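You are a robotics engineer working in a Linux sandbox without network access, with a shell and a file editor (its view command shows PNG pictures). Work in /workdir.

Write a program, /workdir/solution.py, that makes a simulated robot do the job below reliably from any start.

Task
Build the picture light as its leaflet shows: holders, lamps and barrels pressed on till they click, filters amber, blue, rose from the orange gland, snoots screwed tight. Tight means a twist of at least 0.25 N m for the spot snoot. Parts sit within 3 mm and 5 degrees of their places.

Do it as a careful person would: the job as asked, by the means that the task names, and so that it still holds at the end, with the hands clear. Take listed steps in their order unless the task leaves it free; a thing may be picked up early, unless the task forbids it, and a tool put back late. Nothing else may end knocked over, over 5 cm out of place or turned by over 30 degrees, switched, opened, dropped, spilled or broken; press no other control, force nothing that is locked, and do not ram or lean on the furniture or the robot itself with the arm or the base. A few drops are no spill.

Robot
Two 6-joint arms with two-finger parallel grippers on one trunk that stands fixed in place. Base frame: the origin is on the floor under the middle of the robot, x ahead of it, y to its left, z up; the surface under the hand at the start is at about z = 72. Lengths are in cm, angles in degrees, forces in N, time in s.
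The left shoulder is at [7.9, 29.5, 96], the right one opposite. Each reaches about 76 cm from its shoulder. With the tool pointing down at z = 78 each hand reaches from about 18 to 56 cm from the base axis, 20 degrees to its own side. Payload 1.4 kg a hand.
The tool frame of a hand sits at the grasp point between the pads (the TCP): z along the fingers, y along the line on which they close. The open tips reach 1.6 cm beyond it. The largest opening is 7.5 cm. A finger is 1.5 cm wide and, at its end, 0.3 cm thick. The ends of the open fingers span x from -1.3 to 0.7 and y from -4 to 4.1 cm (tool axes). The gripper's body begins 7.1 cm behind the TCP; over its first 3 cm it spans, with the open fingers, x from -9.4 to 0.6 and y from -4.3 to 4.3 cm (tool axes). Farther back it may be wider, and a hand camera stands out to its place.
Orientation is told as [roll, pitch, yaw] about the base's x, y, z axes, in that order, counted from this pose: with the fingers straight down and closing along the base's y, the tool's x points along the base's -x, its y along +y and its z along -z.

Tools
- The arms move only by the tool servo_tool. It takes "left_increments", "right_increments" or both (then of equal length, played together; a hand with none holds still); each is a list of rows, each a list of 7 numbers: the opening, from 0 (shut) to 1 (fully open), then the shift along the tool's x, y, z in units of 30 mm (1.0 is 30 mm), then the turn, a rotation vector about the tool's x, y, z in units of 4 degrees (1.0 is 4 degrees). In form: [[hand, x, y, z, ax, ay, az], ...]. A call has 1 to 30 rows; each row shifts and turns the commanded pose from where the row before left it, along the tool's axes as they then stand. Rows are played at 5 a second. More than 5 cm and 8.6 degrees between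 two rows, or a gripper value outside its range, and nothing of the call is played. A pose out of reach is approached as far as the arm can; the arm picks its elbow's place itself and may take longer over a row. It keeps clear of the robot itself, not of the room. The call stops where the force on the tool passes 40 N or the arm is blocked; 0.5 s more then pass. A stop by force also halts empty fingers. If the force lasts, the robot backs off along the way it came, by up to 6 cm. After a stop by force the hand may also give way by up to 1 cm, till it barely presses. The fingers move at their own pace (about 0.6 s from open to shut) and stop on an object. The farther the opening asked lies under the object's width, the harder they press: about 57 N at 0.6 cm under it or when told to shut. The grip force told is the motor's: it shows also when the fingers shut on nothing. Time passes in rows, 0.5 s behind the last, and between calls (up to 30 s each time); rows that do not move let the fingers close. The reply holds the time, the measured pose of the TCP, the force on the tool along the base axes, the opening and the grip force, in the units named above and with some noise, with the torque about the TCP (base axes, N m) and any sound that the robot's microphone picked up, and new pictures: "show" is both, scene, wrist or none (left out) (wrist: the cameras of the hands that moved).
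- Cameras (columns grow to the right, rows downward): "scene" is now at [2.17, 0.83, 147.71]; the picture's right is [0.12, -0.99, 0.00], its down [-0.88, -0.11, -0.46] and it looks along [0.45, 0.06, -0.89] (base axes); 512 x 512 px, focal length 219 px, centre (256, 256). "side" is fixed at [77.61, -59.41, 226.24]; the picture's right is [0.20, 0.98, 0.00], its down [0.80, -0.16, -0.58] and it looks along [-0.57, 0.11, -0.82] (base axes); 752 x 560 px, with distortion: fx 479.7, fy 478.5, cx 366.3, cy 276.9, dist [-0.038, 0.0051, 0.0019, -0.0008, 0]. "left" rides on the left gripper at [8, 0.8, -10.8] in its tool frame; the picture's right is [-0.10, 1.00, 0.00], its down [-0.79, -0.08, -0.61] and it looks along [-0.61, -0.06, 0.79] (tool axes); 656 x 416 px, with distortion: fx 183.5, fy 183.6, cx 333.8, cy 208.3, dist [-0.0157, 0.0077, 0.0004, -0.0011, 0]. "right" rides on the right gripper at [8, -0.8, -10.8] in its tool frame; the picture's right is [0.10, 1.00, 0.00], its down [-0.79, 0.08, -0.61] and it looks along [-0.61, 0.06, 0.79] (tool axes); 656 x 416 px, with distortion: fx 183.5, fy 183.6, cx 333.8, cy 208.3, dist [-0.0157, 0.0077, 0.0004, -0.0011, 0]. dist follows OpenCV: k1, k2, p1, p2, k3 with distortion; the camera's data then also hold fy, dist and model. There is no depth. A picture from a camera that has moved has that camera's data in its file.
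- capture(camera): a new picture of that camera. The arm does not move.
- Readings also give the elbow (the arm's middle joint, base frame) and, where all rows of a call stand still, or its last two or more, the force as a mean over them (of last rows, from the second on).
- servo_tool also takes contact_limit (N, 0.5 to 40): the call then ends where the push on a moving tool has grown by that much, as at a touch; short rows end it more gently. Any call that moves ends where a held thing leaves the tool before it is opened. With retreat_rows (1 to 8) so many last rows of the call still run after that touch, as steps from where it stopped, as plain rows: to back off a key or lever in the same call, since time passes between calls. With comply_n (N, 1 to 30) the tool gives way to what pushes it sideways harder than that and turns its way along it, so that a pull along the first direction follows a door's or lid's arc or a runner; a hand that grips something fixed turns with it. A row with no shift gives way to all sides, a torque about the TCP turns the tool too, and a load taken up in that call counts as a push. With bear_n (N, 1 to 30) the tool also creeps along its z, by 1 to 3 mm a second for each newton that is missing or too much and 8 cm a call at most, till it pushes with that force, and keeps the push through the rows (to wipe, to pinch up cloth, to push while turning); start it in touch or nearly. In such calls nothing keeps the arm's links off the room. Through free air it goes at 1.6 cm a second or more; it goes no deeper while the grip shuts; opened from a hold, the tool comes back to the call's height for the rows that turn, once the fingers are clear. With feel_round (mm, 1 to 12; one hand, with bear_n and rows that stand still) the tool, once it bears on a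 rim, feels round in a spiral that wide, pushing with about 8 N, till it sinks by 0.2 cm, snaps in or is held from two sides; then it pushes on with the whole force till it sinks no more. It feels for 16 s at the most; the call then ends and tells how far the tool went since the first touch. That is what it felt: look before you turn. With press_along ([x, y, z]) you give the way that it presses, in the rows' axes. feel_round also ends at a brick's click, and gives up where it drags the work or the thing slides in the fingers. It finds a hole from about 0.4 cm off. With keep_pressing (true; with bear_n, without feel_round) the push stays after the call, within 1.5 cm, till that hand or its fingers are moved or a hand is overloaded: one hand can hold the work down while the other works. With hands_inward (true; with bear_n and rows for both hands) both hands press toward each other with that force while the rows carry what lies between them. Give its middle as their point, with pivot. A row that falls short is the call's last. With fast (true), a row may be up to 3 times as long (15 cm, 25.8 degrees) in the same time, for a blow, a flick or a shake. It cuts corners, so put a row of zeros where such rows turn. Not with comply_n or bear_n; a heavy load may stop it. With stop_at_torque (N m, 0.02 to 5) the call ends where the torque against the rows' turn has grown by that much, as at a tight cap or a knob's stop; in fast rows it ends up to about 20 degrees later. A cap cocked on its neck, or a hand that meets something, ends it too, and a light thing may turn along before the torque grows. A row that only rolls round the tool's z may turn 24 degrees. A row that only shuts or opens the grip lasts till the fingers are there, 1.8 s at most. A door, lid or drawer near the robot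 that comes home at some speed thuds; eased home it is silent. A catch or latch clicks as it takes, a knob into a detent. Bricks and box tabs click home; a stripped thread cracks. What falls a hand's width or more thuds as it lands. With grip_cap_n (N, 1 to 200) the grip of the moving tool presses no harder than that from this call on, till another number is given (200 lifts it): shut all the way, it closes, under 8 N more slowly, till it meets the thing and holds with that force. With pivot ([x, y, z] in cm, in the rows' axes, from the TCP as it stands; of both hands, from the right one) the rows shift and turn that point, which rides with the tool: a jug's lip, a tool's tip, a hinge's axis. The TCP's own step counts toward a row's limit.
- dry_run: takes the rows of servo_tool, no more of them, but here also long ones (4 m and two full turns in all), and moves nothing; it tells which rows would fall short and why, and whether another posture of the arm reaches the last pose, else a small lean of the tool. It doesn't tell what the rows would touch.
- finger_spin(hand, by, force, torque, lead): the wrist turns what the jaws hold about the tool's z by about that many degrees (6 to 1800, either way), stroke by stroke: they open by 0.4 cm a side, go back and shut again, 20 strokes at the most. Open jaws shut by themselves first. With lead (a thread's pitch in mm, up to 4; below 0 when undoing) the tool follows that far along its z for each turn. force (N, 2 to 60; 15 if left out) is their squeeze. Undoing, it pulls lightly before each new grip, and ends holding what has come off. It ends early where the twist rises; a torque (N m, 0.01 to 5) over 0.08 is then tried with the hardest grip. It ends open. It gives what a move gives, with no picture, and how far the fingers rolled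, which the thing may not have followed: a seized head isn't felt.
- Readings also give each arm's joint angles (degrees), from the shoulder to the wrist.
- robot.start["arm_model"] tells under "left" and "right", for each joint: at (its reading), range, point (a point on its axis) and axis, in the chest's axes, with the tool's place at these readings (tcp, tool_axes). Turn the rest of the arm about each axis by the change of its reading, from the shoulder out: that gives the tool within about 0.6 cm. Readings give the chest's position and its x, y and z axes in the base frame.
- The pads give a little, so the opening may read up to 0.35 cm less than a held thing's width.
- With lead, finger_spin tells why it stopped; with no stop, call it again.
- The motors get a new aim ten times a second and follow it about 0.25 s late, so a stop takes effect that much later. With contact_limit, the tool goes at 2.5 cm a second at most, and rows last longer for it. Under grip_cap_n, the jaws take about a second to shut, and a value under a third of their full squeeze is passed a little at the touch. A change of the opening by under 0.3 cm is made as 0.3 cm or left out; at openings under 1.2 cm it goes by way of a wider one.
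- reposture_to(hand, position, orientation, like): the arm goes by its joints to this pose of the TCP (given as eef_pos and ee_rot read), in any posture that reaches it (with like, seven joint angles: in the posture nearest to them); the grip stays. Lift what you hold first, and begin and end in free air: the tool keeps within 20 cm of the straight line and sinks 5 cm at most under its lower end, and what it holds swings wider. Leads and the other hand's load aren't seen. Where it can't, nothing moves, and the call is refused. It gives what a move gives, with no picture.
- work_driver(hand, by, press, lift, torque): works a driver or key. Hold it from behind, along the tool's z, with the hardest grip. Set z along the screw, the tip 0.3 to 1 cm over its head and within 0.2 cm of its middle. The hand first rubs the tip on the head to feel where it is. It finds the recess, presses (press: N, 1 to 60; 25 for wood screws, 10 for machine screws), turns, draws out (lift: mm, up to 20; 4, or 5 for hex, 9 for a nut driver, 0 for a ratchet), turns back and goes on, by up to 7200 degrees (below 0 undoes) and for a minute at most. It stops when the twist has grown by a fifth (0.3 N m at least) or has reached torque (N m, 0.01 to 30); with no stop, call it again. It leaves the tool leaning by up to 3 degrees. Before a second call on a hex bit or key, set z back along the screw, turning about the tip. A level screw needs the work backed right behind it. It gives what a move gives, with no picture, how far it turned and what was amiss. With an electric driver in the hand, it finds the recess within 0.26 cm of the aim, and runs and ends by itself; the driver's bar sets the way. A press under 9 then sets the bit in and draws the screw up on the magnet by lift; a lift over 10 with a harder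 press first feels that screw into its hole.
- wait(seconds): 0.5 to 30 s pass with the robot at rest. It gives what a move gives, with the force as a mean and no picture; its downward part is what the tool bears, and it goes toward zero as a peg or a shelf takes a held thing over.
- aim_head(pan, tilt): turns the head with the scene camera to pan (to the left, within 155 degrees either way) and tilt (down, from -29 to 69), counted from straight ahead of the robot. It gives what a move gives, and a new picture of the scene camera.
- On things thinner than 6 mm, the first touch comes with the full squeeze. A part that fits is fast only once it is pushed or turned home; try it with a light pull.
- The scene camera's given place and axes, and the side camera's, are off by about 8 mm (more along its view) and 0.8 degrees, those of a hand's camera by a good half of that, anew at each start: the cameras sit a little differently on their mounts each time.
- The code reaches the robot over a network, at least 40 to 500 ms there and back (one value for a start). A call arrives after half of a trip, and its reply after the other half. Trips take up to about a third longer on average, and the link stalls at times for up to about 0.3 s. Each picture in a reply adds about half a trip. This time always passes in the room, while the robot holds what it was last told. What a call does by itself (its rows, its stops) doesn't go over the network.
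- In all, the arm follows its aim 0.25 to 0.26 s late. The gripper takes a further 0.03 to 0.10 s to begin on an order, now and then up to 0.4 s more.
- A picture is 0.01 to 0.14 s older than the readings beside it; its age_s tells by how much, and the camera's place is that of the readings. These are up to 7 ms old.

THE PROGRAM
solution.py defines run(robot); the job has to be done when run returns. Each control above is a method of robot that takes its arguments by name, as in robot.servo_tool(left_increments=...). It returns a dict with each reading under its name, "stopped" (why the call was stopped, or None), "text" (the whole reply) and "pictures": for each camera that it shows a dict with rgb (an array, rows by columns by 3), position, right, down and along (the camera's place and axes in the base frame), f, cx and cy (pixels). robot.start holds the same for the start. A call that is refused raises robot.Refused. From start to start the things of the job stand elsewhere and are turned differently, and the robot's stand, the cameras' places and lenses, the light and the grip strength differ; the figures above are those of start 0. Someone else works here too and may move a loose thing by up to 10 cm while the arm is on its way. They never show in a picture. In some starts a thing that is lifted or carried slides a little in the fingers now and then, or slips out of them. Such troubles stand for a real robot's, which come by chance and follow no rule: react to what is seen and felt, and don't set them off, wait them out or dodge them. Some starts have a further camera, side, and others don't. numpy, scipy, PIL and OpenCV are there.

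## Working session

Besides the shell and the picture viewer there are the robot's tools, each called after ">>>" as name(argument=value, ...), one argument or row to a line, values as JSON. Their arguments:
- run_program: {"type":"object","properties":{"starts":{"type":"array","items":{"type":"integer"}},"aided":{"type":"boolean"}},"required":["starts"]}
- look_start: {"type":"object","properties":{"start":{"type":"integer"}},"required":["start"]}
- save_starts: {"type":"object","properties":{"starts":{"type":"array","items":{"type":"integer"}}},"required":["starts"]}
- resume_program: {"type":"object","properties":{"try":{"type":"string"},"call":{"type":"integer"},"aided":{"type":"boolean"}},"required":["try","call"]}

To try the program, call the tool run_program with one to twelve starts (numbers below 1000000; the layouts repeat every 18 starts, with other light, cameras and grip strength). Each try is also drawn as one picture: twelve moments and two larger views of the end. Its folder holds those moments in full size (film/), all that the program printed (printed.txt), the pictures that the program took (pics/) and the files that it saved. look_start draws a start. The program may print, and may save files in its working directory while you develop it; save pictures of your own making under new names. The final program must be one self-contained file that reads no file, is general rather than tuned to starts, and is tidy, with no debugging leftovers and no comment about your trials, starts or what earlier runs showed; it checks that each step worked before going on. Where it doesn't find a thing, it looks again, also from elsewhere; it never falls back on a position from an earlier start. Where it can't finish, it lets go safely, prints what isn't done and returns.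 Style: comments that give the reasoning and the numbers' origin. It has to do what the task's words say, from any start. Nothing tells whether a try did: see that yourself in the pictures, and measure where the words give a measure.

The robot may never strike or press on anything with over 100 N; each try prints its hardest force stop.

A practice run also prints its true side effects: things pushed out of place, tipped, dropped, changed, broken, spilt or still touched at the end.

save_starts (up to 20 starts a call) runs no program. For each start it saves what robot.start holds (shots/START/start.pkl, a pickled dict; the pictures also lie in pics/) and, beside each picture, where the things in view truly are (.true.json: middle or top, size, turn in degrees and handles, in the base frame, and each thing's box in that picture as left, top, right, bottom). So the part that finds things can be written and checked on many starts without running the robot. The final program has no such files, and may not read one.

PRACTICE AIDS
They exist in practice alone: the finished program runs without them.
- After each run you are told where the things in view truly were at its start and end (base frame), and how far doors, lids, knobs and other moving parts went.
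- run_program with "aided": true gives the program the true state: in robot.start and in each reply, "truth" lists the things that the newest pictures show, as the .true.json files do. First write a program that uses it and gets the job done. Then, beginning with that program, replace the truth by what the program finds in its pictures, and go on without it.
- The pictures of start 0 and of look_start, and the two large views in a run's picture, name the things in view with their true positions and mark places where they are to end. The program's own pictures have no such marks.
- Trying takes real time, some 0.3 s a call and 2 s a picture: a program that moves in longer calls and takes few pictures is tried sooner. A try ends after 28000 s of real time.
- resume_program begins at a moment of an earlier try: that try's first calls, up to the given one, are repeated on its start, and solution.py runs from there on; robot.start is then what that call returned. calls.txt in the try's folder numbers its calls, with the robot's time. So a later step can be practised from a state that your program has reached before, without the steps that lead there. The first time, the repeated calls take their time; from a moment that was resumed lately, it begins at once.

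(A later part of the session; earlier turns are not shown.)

```bash
cd /workdir; ls; ls dev src dev/src 2>/dev/null; wc -l dev/src/* src/* 2>/dev/null
```

```text
dev
pics
runs
shots
solution.py
start0
dev:
ba.pkl
ba.py
base0.py
base1.py
base2.py
cloud.npy
fake0.py
fitarm.py
free_all.pkl
geo1.pkl
geo1.py
kin.py
lagfit.py
lay.py
lay2.py
lib.py
m.png
m2.png
main_survey.py
mk.sh
mont.py
ortho.py
scenes0.png
scenes1.png
sfm.py
src
stiff.py
t1.py
t10.py
t11.py
t12.py
t13.py
t14.py
t2.py
t3.py
t4.py
t5.py
t6.py
t7.py
t8.py
t9.py
tagm.py
tracks.pkl
xbase.py
xstart.py

dev/src:
00_head.py
10_kin.py
20_solids.py
25_shapes.py
27_hand.py
30_view.py
40_arm.py
45_motion.py
48_travel.py
50_calib.py
    7 dev/src/00_head.py
  132 dev/src/10_kin.py
  130 dev/src/20_solids.py
   17 dev/src/25_shapes.py
   34 dev/src/27_hand.py
  147 dev/src/30_view.py
   62 dev/src/40_arm.py
  105 dev/src/45_motion.py
   74 dev/src/48_travel.py
  133 dev/src/50_calib.py
  841 total
```

```bash
cd /workdir; cat dev/src/00_head.py dev/src/10_kin.py dev/src/20_solids.py dev/src/25_shapes.py dev/src/27_hand.py
```

```text
"""Build the three-spot picture light with two soft arms and their hand cameras."""
import cv2
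import numpy as np
from scipy.optimize import least_squares
from scipy.spatial import ConvexHull
from scipy.spatial.transform import Rotation


# ---------------------------------------------------------------------------
# Poses and arm kinematics (cm and degrees; a pose is a 4 x 4 matrix)
# ---------------------------------------------------------------------------

X, Y, Z = np.eye(3)
FINGERS_DOWN = np.diag([-1.0, 1.0, -1.0])


def turn(axis, degrees):
    """Rotation matrix (or a stack of them) about the axis numbered 0, 1 or 2."""
    angle = np.radians(degrees)
    i, j = (axis + 1) % 3, (axis + 2) % 3
    matrix = np.zeros(np.shape(angle) + (3, 3))
    matrix[..., axis, axis] = 1
    matrix[..., i, i] = matrix[..., j, j] = np.cos(angle)
    matrix[..., j, i] = np.sin(angle)
    matrix[..., i, j] = -np.sin(angle)
    return matrix


def from_vector(degrees):
    return Rotation.from_rotvec(np.radians(degrees)).as_matrix()


def to_vector(matrix):
    return np.degrees(Rotation.from_matrix(matrix).as_rotvec())


def pose(place=(0, 0, 0), rotation=np.eye(3)):
    place, rotation = np.asarray(place, float), np.asarray(rotation, float)
    result = np.zeros(np.broadcast_shapes(place.shape[:-1], rotation.shape[:-2]) + (4, 4))
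    result[..., :3, :3], result[..., :3, 3], result[..., 3, 3] = rotation, place, 1
    return result


def inverse(frame):
    back = np.swapaxes(frame[..., :3, :3], -1, -2)
    return pose(-(back @ frame[..., :3, 3:])[..., 0], back)


def apply(frame, points):
    return points @ np.swapaxes(frame[..., :3, :3], -1, -2) + frame[..., None, :3, 3]


def shifted(frame, shift):
    return pose(shift) @ frame


def nudged(frame, step):
    """The frame moved by step[:3] and turned about its own origin by step[3:]."""
    return pose(frame[:3, 3] + step[:3], from_vector(step[3:]) @ frame[:3, :3])


def between(first, last, share):
    rotation = from_vector(share * to_vector(last[:3, :3] @ first[:3, :3].T))
    return pose(first[:3, 3] + share * (last[:3, 3] - first[:3, 3]), rotation @ first[:3, :3])


def unit(vectors):
    return vectors / np.maximum(np.linalg.norm(vectors, axis=-1, keepdims=True), 1e-9)


def wrapped(angle, period=360.0):
    return (angle + period / 2) % period - period / 2


def heading(vector):
    return np.degrees(np.arctan2(vector[..., 1], vector[..., 0]))


def angle_between(first, second):
    return np.degrees(np.arccos(np.clip(np.sum(unit(first) * unit(second), -1), -1, 1)))


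# The links, read from robot.start["arm_model"] with the upper arm upright and the
# fingers down. Joints are counted alike on both arms: swing, shoulder, elbow, wrist
# pitch, wrist tilt, roll; the three pitch joints as the robot reads them.
LINKS = np.array([[0, 0, 0], [2, 0, 0], [0, 0, 26.4], [24.5, 0, 6], [0, 0, -7.4], [0, 0, 0]])
JOINT_AXES = (2, 1, 1, 1, 0, 2)
JOINT_ZERO = np.array([0, 0, 90, 90, 0, 0])
TOOL_IN_WRIST = np.array([-4.4, 0, -16.63])
# The joints' ranges less 5 degrees for the errors of the readings. The elbow stays 22
# degrees short of straight, where the robot's own solver begins to cut poses short.
JOINT_LOW = np.array([-100, -30, 36, -83, -70, -112])
JOINT_HIGH = np.array([100, 110, 168, 83, 70, 112])


def joint_frames(base, joints):
    """The frames of the six joints and of the tool; joints may be a stack."""
    frame, frames = pose(base), []
    for k, (link, axis) in enumerate(zip(LINKS, JOINT_AXES)):
        frame = frame @ pose(link, turn(axis, joints[..., k] - JOINT_ZERO[k]))
        frames.append(frame)
    return frames + [frame @ pose(TOOL_IN_WRIST, FINGERS_DOWN)]


def forward(base, joints):
    return joint_frames(base, np.asarray(joints, float))[-1]


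def backward(base, tool):
    """Closed-form inverse kinematics, elbow up; out of reach, the elbow comes out straight."""
    wrist_axes = tool[..., :3, :3] @ FINGERS_DOWN
    wrist = tool[..., :3, 3] - wrist_axes @ TOOL_IN_WRIST - base
    swing = heading(wrist)
    local = turn(2, -swing) @ wrist_axes
    pitch = np.arctan2(local[..., 0, 2], local[..., 2, 2])
    tilt = -np.arcsin(np.clip(local[..., 1, 2], -1, 1))
    roll = np.arctan2(local[..., 1, 0], local[..., 1, 1])
    out = np.hypot(wrist[..., 0], wrist[..., 1]) - LINKS[1, 0] - LINKS[4, 2] * np.sin(pitch)
    up = wrist[..., 2] - LINKS[4, 2] * np.cos(pitch)
    upper, fore = LINKS[2, 2], np.linalg.norm(LINKS[3])
    bend = np.arccos(np.clip((out**2 + up**2 - upper**2 - fore**2) / (2 * upper * fore), -1, 1))
    shoulder = np.arctan2(out, up) - np.arctan2(fore * np.sin(bend), upper + fore * np.cos(bend))
    elbow = bend + np.arctan2(LINKS[3, 2], LINKS[3, 0])
    rest = np.degrees([shoulder, elbow, np.pi + pitch - shoulder - elbow, tilt, roll])
    return np.stack([swing, *rest], -1)


def joint_room(joints):
    """Degrees left to the nearest end of a joint's range (negative: out of reach)."""
    return np.minimum(joints - JOINT_LOW, JOINT_HIGH - joints).min(-1)


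def jacobian(base, joints, point):
    """Shift of a point on the hand (cm) and turn of the hand (degrees) per joint degree."""
    frames = joint_frames(base, joints)
    axes = np.array([frame[:3, axis] for frame, axis in zip(frames, JOINT_AXES)])
    levers = point - np.array([frame[:3, 3] for frame in frames[:6]])
    return np.vstack([np.radians(np.cross(axes, levers)).T, axes.T])


# ---------------------------------------------------------------------------
# Solid models: they say what a camera should see and what a hand would hit
# ---------------------------------------------------------------------------

(UNKNOWN, HAND, WOOD, RACK, TABLE, BLACK, WHITE, GREY, METAL, HOLE, LED, GLAND,
 AMBER, BLUE, ROSE, LENS) = range(16)


class Solid:
    """A convex solid round the given corners, less any convex holes."""

    def __init__(self, corners, side, top=None, holes=()):
        self.corners, self.holes = np.asarray(corners, float), list(holes)
        hull = ConvexHull(self.corners)
        _, first, face = np.unique(hull.equations.round(5) + 0.0, axis=0,
                                   return_index=True, return_inverse=True)
        self.normals, self.offsets = hull.equations[first, :3], hull.equations[first, 3]
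        self.paints = np.where(self.normals[:, 2] > 0.999, side if top is None else top, side)
        self.side = side
        ends, faces = [], []
        for i, neighbours in enumerate(hull.neighbors):
            for j in neighbours[(neighbours > i) & (face[neighbours] != face[i])]:
                ends.append(np.intersect1d(hull.simplices[i], hull.simplices[j]))
                faces.append((face[i], face[j]))
        self.edge_ends, self.edge_faces = self.corners[np.array(ends)], np.array(faces)
        self.middle = (self.corners.min(0) + self.corners.max(0)) / 2
        self.radius = np.linalg.norm(self.corners - self.middle, axis=1).max()

    def crossing(self, eye, rays):
        """Where rays from the eye enter and leave the solid, and the face they enter by."""
        slope = rays @ self.normals.T
        reach = -(self.normals @ eye + self.offsets) / np.where(np.abs(slope) < 1e-9, 1e-9, slope)
        entering = np.where(slope < -1e-9, reach, -np.inf)
        return entering.max(1), np.where(slope >= -1e-9, reach, np.inf).min(1), entering.argmax(1)

    def hit(self, eye, rays):
        near, far, face = self.crossing(eye, rays)
        paint = self.paints[face]
        for hole in self.holes:
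            start, end, _ = hole.crossing(eye, rays)
            inside = (start <= near) & (near < end)
            near, paint = np.where(inside, end, near), np.where(inside, hole.side, paint)
        return np.where((near < far) & (near > 0), near, np.inf), paint

    def distance(self, points):
        """A lower bound of the distance from the solid (negative inside)."""
        return (points @ self.normals.T + self.offsets).max(-1)

    def edges(self, eye):
        """The ends of the edges that may show from the eye."""
        facing = (self.normals @ eye + self.offsets > 0)[self.edge_faces]
        paints = self.paints[self.edge_faces]
        shown = (facing[:, 0] != facing[:, 1]) | (facing[:, 0] & (paints[:, 0] != paints[:, 1]))
        flat = np.abs(self.edge_ends[:, 0, 2] - self.edge_ends[:, 1, 2]) < 1e-6
        ends = [self.edge_ends[shown | (facing.any(1) & flat)]]
        for hole in self.holes:
            rim = np.all(hole.edge_ends[:, :, 2] >= self.corners[:, 2].max(), 1)
            ends.append(np.minimum(hole.edge_ends[rim], [np.inf, np.inf, self.corners[:, 2].max()]))
        return np.concatenate(ends)


def block(length, width, low, high, side, top=None, holes=(), at=(0, 0)):
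    corners = [(at[0] + x * length / 2, at[1] + y * width / 2, z)
               for x in (-1, 1) for y in (-1, 1) for z in (low, high)]
    return Solid(corners, side, top, holes)


def drum(rings, side, top=None, holes=(), sides=24):
    """A solid of revolution through rings of (diameter, height)."""
    angles = np.arange(sides) * 2 * np.pi / sides
    # The polygon's sides and corners lie equally far inside and outside the circle.
    scale = 1 / (1 + np.cos(np.pi / sides))
    corners = [(diameter * scale * np.cos(a), diameter * scale * np.sin(a), z)
               for diameter, z in rings for a in angles]
    return Solid(corners, side, top, holes)


def cylinder(diameter, low, high, side, top=None, holes=()):
    return drum([(diameter, low), (diameter, high)], side, top, holes)


class Thing:
    """A kind of thing at a pose; a part's origin is the middle of its underside."""

    def __init__(self, kind, frame, solids=None):
        self.kind, self.frame = kind, frame
        self.solids = SHAPES[kind] if solids is None else solids
        self.corners = np.concatenate([solid.corners for solid in self.solids])

    def at(self, frame):
        return Thing(self.kind, frame, self.solids)

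    def distance(self, points):
        local = (points - self.frame[:3, 3]) @ self.frame[:3, :3]
        return np.min([solid.distance(local) for solid in self.solids], 0)


def clearance(points, things, radii=0.0, enough=3.0):
    """The room that each set of points (or balls) has from the things, up to `enough`."""
    flat, radii = points.reshape(-1, 3), np.broadcast_to(radii, points.shape[:-1]).ravel()
    room = np.full(len(flat), enough)
    for thing in things:
        corners = apply(thing.frame, thing.corners)
        outside = np.maximum(corners.min(0) - flat, flat - corners.max(0)).max(1)
        near = np.flatnonzero(outside - radii < room)
        if len(near):
            distance = np.maximum(thing.distance(flat[near]), outside[near])
            room[near] = np.minimum(room[near], distance - radii[near])
    return room.reshape(points.shape[:-1]).min(-1)


def cast(eye, rays, things):
    """Distance, paint and number of the thing that each unit ray meets first."""
    depth = np.full(len(rays), np.inf)
    paint, owner = np.full(len(rays), UNKNOWN), np.full(len(rays), -1)
    for number, thing in enumerate(things):
        axes = thing.frame[:3, :3]
        own_eye, own_rays = (eye - thing.frame[:3, 3]) @ axes, rays @ axes
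        for solid in thing.solids:
            towards = solid.middle - own_eye
            aimed = np.flatnonzero(towards @ towards - np.maximum(own_rays @ towards, 0)**2
                                   < solid.radius**2)
            if len(aimed):
                near, colour = solid.hit(own_eye, own_rays[aimed])
                closer = near < depth[aimed]
                chosen = aimed[closer]
                depth[chosen], paint[chosen], owner[chosen] = near[closer], colour[closer], number
    return depth, paint, owner


TABLE_TOP, BOARD_TOP, BAR_HEIGHT, PITCH = 72.0, 73.2, 2.6, 11.0


def bar_shape(l=33.0, w=6.8, sl=4.08, sw=1.69, pitch=PITCH):
    slots = [block(sl, sw, BAR_HEIGHT - 1.0, 3, HOLE, at=(x, 0)) for x in (-pitch, 0, pitch)]
    return [block(l, w, 0, BAR_HEIGHT, GREY, WHITE, slots)]


def board_shape(L=79.3, W=31.66, rh=1.2, x1=34.32, w1=6.0, l1=25.8, y1=-0.36, x2=-25.84, w2=3.92, l2=25.8, y2=-0.39,
                a1=4.15, b1=1.78, a2=1.76, b2=1.13, p=9.42):
    return [block(L, W, -1.2, 0, WOOD),
            block(w1, l1, 0, rh, RACK, at=(x1, y1), holes=[block(a1, b1, 0.05, 2, HOLE, at=(x1, y1 + y)) for y in (-p, 0, p)]),
            block(w2, l2, 0, rh, RACK, at=(x2, y2), holes=[block(a2, b2, 0.05, 2, HOLE, at=(x2, y2 + y)) for y in (-p, 0, p)])]


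SHAPES = {"bar": bar_shape(), "board": board_shape()}

FINGER = np.array([(0.7, 0, 1.6), (-0.9, 0, 1.6), (0.7, 0.35, 1.6), (-0.9, 0.35, 1.6),
                   (0.7, 0, -7), (0.7, 2.4, -6), (-8, 0, -7), (-8, 2.4, -7)])
HAND_BODY = [block(10, 9.6, -10.1, -7.1, HAND, at=(-4.4, 0)), block(6.4, 6.4, -20, -10, HAND, at=(-4.4, 0)),
             block(3, 3.6, -13.4, -9.8, HAND, at=(8.6, 0)), block(9, 2, -13.6, -11.6, HAND, at=(3, 0))]


def hand_solids(width):
    return [Solid((FINGER + [0, width / 2, 0]) * [1, side, 1], HAND) for side in (-1, 1)] + HAND_BODY


def outline(solids, spacing):
    """Points along the edges of the solids."""
    points = [np.linspace(first, last, int(np.linalg.norm(last - first) / spacing) + 2)
              for solid in solids for first, last in solid.edge_ends]
    points = np.concatenate(points)
    return points[np.sort(np.unique(np.round(points / (0.25 * spacing)), axis=0, return_index=True)[1])]


FINGER_POINTS = outline([Solid(FINGER, HAND)], 1.5)
BODY_POINTS = outline(HAND_BODY, 3.0)


def hand_points(width):
    finger = FINGER_POINTS + [0, width / 2, 0]
    return np.concatenate([finger, finger * [1, -1, 1], BODY_POINTS])


# The upper arm, forearm and wrist, each in the frame of the joint that it follows.
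LIMBS = {1: [block(8, 9, -4, 30, HAND)],
         2: [block(31, 8, -3, 10, HAND, at=(12.5, 0))],
         3: [block(8, 9, -11, 4, HAND)],
         4: [block(9, 7, -6, 4, HAND)]}
LIMB_BALLS = {2: np.array([[16, 0, 6], [20, 0, 6]]), 3: np.array([[0, 0, 0], [0, 0, -4]]), 4: np.zeros((1, 3))}
```

```bash
cd /workdir; cat dev/src/30_view.py dev/src/40_arm.py dev/src/45_motion.py
```

```text
# ---------------------------------------------------------------------------
# Pictures, and fitting a model's edges to them
# ---------------------------------------------------------------------------

# Usual colours of the paints. Only the direction of the change from one to another is
# used, so the light does not matter. Paints that mirror or vary are left out.
COLOURS = np.full((16, 3), np.nan)
for _paint, _colour in {
        HAND: (45, 45, 48), WOOD: (165, 135, 88), RACK: (130, 82, 50), TABLE: (95, 103, 112),
        BLACK: (35, 35, 37), WHITE: (215, 215, 213), GREY: (160, 156, 150), HOLE: (85, 80, 72),
        LED: (200, 180, 80), GLAND: (190, 70, 25), AMBER: (225, 130, 35), BLUE: (40, 100, 190),
        ROSE: (230, 100, 160)}.items():
    COLOURS[_paint] = _colour


class View:
    """One picture of a hand camera, with the readings that tell where it was taken."""

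    def __init__(self, arm, picture, state):
        self.arm, self.state, self.rgb = arm, state, picture["rgb"]
        self.focal = np.array([picture["f"], picture.get("fy", picture["f"])])
        self.centre = np.array([picture["cx"], picture["cy"]])
        self.lens = np.array(picture.get("dist", np.zeros(5)), float)
        self.size = np.array(self.rgb.shape[1::-1])
        self.place()

    def place(self):
        self.tool = self.arm.true_pose(self.state)
        self.camera = self.tool @ self.arm.mount()
        self.hand = Thing("hand", self.tool, hand_solids(self.state.width))

    @property
    def eye(self):
        return self.camera[:3, 3]

    def bent(self, flat):
        k1, k2, p1, p2, k3 = self.lens
        x, y = flat[..., 0], flat[..., 1]
        r2 = np.minimum(x * x + y * y, 6.0)  # the picture's corners are at 4.7
        radial = 1 + r2 * (k1 + r2 * (k2 + r2 * k3))
        return np.stack([x * radial + 2 * p1 * x * y + p2 * (r2 + 2 * x * x),
                         y * radial + p1 * (r2 + 2 * y * y) + 2 * p2 * x * y], -1)

    def pixels(self, points, camera=None):
        camera = self.camera if camera is None else camera
        local = (points - camera[:3, 3]) @ camera[:3, :3]
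        return self.bent(local[..., :2] / np.maximum(local[..., 2:], 1e-3)) * self.focal + self.centre

    def rays(self, pixels):
        wanted = (pixels - self.centre) / self.focal
        flat = wanted.copy()
        for _ in range(5):
            flat += 0.9 * (wanted - self.bent(flat))
        return unit(np.concatenate([flat, np.ones(flat.shape[:-1] + (1,))], -1)) @ self.camera[:3, :3].T

    def inside(self, pixels, border=0):
        return np.all((pixels >= border) & (pixels <= self.size - 1 - border), -1)

    def sample(self, pixels):
        spots = pixels.reshape(len(pixels), -1, 2).astype(np.float32)
        values = cv2.remap(self.rgb.astype(np.float32), spots, None, cv2.INTER_CUBIC,
                           borderMode=cv2.BORDER_REPLICATE)
        return values.reshape(pixels.shape[:-1] + (3,))


class Edges:
    """The model edges of a thing that show in a view, and where the picture has them."""

    def __init__(self, view, thing, others, reach, spacing=3.0):
        self.view = view
        self.points, self.normals, self.change = self.expected(view, thing, others, spacing)
        self.shown = len(self.points)
        self.targets = np.zeros((0, 2))
        if self.shown:
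            self.search(view.pixels(apply(thing.frame, self.points)), reach)

    @staticmethod
    def expected(view, thing, others, spacing):
        own_eye = (view.eye - thing.frame[:3, 3]) @ thing.frame[:3, :3]
        ends = np.concatenate([solid.edges(own_eye) for solid in thing.solids])
        along = ends[:, 1] - ends[:, 0]
        distance = np.linalg.norm(ends.mean(1) - own_eye, axis=1)
        counts = np.linalg.norm(along, axis=1) / distance * view.focal[0] / spacing
        counts = np.clip(np.round(counts), 1, 60).astype(int)
        edge = np.repeat(np.arange(len(ends)), counts)
        share = (np.arange(len(edge)) - np.repeat(np.cumsum(counts) - counts, counts) + 0.5) / counts[edge]
        points = ends[edge, 0] + share[:, None] * along[edge]
        placed = apply(thing.frame, points)
        pixels = view.pixels(placed)
        tangent = view.pixels(apply(thing.frame, points + 0.02 * unit(along[edge]))) - pixels
        keep = view.inside(pixels, 4)
        points, placed, pixels = points[keep], placed[keep], pixels[keep]
        normals = unit(tangent[keep][:, ::-1] * [1, -1])
        # An edge counts if it is the nearest thing on its ray, with one paint on either
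        # side of it for some pixels, so that no neighbouring edge draws it aside.
        steps = np.array([-1.8, -0.3, 0.3, 1.8])
        rays = view.rays((pixels + steps[:, None, None] * normals).reshape(-1, 2))
        depth, paint, owner = (a.reshape(4, -1) for a in cast(view.eye, rays, [thing, view.hand, *others]))
        nearest = np.minimum(depth[1], depth[2])
        keep = ((np.abs(nearest - np.linalg.norm(placed - view.eye, axis=1)) < 0.015 * nearest + 0.1)
                & (paint[1] != paint[2]) & (paint[0] == paint[1]) & (paint[2] == paint[3])
                & ~(paint == HAND).any(0) & (owner[1:3] == 0).any(0))
        return points[keep], normals[keep], (COLOURS[paint[2]] - COLOURS[paint[1]])[keep]

    def search(self, pixels, reach):
        steps = np.arange(-reach - 1, reach + 1.1, 0.5)
        across = steps[:, None, None] * self.normals[:, None, None]
        sideways = np.array([-1, 0, 1])[:, None] * (self.normals[:, ::-1] * [1, -1])[:, None, None]
        profile = self.view.sample(pixels[:, None, None] + across + sideways).mean(2)
        slope = profile[:, 2:] - profile[:, :-2]
        known = np.isfinite(self.change[:, :1])
        strength = np.where(known, np.sum(slope * unit(np.nan_to_num(self.change))[:, None], -1),
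                            np.linalg.norm(slope, axis=-1))
        left, middle, right = strength[:, :-2], strength[:, 1:-1], strength[:, 2:]
        peaks = np.where((middle >= left) & (middle > right), middle, 0)
        best = np.argmax(peaks * np.exp(-0.5 * (steps[2:-2] / reach)**2), 1)
        left, middle, right, peak = (a[np.arange(len(best)), best] for a in (left, middle, right, peaks))
        offset = steps[2:-2][best] + 0.25 * (right - left) / np.maximum(2 * middle - left - right, 1e-6)
        found = peak > 9  # grey levels a pixel; the grain stays under this
        self.points, self.normals = self.points[found], self.normals[found]
        self.targets = pixels[found] + offset[found, None] * self.normals

    def misses(self, frame, camera=None):
        """How many pixels the edges of the thing at this pose lie off those found."""
        return np.sum((self.view.pixels(apply(frame, self.points), camera) - self.targets) * self.normals, -1)


def robust_step(misses, start, spread, scale, prior=None):
    """Improve the numbers in `start` so that misses(numbers), in pixels, gets small.

    Misses over `scale` count less and less. The numbers are drawn to `prior` (else to
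    where they begin) within `spread`. Returns the numbers and their covariance.
    """
    numbers = np.array(start, float)
    prior = numbers.copy() if prior is None else prior
    now = misses(numbers)
    slopes = np.stack([misses(numbers + step) - now for step in 1e-3 * np.eye(len(numbers))], 1) / 1e-3
    step = np.zeros(len(numbers))
    for _ in range(6):
        # An edge point is good to 0.3 px, but neighbours err together: count it as 1 px.
        weights = 1 / (1 + ((now + slopes @ step) / scale)**2)**2
        weights *= min(1.0, 1.0 / scale)**2
        covariance = np.linalg.inv((slopes.T * weights) @ slopes + np.diag(1 / spread**2))
        step = -covariance @ ((slopes.T * weights) @ now + (numbers - prior) / spread**2)
    return numbers + step, covariance


# ---------------------------------------------------------------------------
# The arms: what the readings truly mean
# ---------------------------------------------------------------------------

# The true joints differ from the read ones by an offset, found anew at each start, and by
# two small terms that belong to the build (fitted to camera poses): a sag under the weight
# that a joint carries, in degrees per N m, and a share of the joint's lag behind its aim.
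SAG = np.array([0, 0.12, 0, 0.58, 0, 0])
PLAY = np.array([-0.40, -0.08, -0.04, -0.03, -0.13, -0.11])
LINK_WEIGHTS = np.array([14.7, 9.8, 4.4, 3.9, 7.8])  # N


def sag(base, joints):
    frames = joint_frames(base, joints)
    at = [frame[:3, 3] for frame in frames]
    middles = np.array([(at[1] + at[2]) / 2, (at[2] + at[3]) / 2, at[3], at[4], at[5] + 6.5 * frames[6][:3, 2]])
    torques = [np.cross(middles[max(k - 1, 0):] - at[k], -Z).T @ LINK_WEIGHTS[max(k - 1, 0):]
               @ frames[k][:3, axis] / 100 for k, axis in enumerate(JOINT_AXES)]
    return SAG * torques


def read_pose(reply, side):
    rotation = Rotation.from_euler("xyz", reply[side + "_ee_rot"], degrees=True).as_matrix()
    return pose(reply[side + "_eef_pos"], rotation @ FINGERS_DOWN)


class State:
    """An arm's readings at one moment."""

    def __init__(self, side, base, reply, aim):
        self.read = read_pose(reply, side)
        self.joints = backward(base, self.read)
        self.lag = np.zeros(6) if aim is None else backward(base, aim) - self.joints
        self.bend = sag(base, self.joints) + PLAY * np.clip(self.lag, -1, 1)
        self.width, self.grip = reply[side + "_width"], reply[side + "_grip_force"]
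        self.force = np.array(reply.get(side + "_mean force", reply[side + "_contact_force"]))
        self.torque = np.array(reply[side + "_torque"])


class ArmModel:
    """One arm's geometry with its errors: six joint offsets and the camera's mounting."""

    # Spread of the errors, from the task's notes: joints (degrees), camera (cm, degrees).
    SPREAD = np.array([2.5] * 6 + [0.45] * 3 + [0.35] * 3)

    def __init__(self, side, start):
        self.side = side
        swing_axis, shoulder = start["arm_model"][side]["point"][:2]
        self.base = np.round(start["chest position"], 1) + [*swing_axis[:2], shoulder[2]]
        picture = start["pictures"][side]
        axes = Rotation.from_matrix(np.stack([picture[k] for k in ("right", "down", "along")], 1))
        self.given_mount = inverse(read_pose(start, side)) @ pose(picture["position"], axes.as_matrix())
        self.errors = np.zeros(12)

    def true_pose(self, state, errors=None):
        errors = self.errors if errors is None else errors
        return forward(self.base, state.joints + state.bend + errors[:6])

    def mount(self, errors=None):
        return nudged(self.given_mount, (self.errors if errors is None else errors)[6:])


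# How far a joint that has slid comes to rest short of its aim (degrees, measured).
FRICTION = np.array([0.33, 1.15, 1.0, 0.75, 0.55, 0.7])


class Arm(ArmModel):
    """An arm that is told true poses: it allows for the readings' errors and for friction."""

    def __init__(self, robot, side):
        super().__init__(side, robot.start)
        self.robot, self.aim, self.opening, self.other = robot, None, 1.0, None
        self.outward = 1 if side == "left" else -1
        self.read(robot.start)

    def read(self, reply):
        self.reply, self.state = reply, State(self.side, self.base, reply, self.aim)

    @property
    def joints(self):
        return self.state.joints + self.state.bend + self.errors[:6]

    @property
    def tool(self):
        return forward(self.base, self.joints)

    def call(self, control, **arguments):
        reply = getattr(self.robot, control)(**arguments)
        self.read(reply)
        self.other.read(reply)
        return reply

    def forget_aim(self):
        """After a stop or a push the commanded pose is unknown: set it to the read one."""
        self.aim = self.state.read
        self.call("reposture_to", hand=self.side, position=self.reply[self.side + "_eef_pos"],
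                  orientation=self.reply[self.side + "_ee_rot"])

    def aims_along(self, path, stride):
        """The commanded poses that lead the true joints through the path's corners."""
        corners = [self.joints, *path]
        steps = [corners[0]]
        for first, last in zip(corners, corners[1:]):
            tools = forward(self.base, np.linspace(first, last, 9))
            length = np.linalg.norm(np.diff(tools[:, :3, 3], axis=0), axis=1).max()
            angle = np.linalg.norm(to_vector(tools[1:, :3, :3] @ inverse(tools[:-1])[:, :3, :3]), axis=1).max()
            count = int(np.ceil(8 * max(length / stride, angle / (2 * stride), 1e-3)))
            steps.extend(np.linspace(first, last, count + 1)[1:])
        steps = np.array(steps)
        aims, ahead, resting = [], np.zeros(6), steps[0]
        for step in steps[1:]:
            # A joint that is to move is aimed ahead by its friction; the others rest.
            moving = np.abs(step - resting) > 0.1
            ahead = np.where(moving, FRICTION * np.sign(step - resting), ahead)
            resting = np.where(moving, step, resting)
            bend = sag(self.base, step) + PLAY * np.clip(ahead, -1, 1)
            aims.append(forward(self.base, step - self.errors[:6] - bend + ahead))
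        return aims

    def rows_to(self, aims):
        """The rows through these commanded poses, in steps of at most 4.8 cm and 8.4 degrees."""
        rows = []
        for aim in aims:
            first = self.aim
            step = inverse(first) @ aim
            count = int(max(np.linalg.norm(step[:3, 3]) / 4.8, np.linalg.norm(to_vector(step[:3, :3])) / 8.4)) + 1
            for share in np.arange(1, count + 1) / count:
                before, self.aim = self.aim, between(first, aim, share)
                step = inverse(before) @ self.aim
                rows.append([self.opening, *step[:3, 3] / 3, *to_vector(step[:3, :3]) / 4])
        return rows

    def still(self, count=1):
        return [[self.opening, 0, 0, 0, 0, 0, 0]] * count

    def play(self, rows, look=False, **options):
        """Play rows, 30 a call. Returns the last reply; the first stop ends the rows."""
        for first in range(0, len(rows), 30):
            shown = "wrist" if look and first + 30 >= len(rows) else "none"
            batch = {self.side + "_increments": np.array(rows[first:first + 30], float).tolist()}
            reply = self.call("servo_tool", show=shown, **batch, **options)
            if reply["stopped"]:
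                # A stop makes the read pose the commanded one, on both arms.
                self.aim, self.other.aim = self.state.read, self.other.state.read
                break
        return reply

    def follow(self, path, stride=4.0, rest=3, **options):
        """Go through these true joint angles, then rest some rows till the arm has settled."""
        return self.play(self.rows_to(self.aims_along(path, stride)) + self.still(rest), **options)

    def line_to(self, goal):
        """The joints along a straight line from the tool to the goal."""
        count = int(np.linalg.norm(goal[:3, 3] - self.tool[:3, 3]) / 2) + 1
        return [backward(self.base, between(self.tool, goal, k / count)) for k in range(1, count + 1)]

    def view(self, reply=None):
        if reply is None or self.side not in reply["pictures"]:
            reply = self.robot.capture(camera=self.side)
        return View(self, reply["pictures"][self.side], self.state)


def leaning(arm, place, lean, yaw):
    """The tool at a place, turned by yaw and leaning away from the arm's base."""
    out = turn(2, heading(place - arm.base))
    return pose(place, out @ turn(1, -lean) @ out.T @ turn(2, yaw) @ FINGERS_DOWN)
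```

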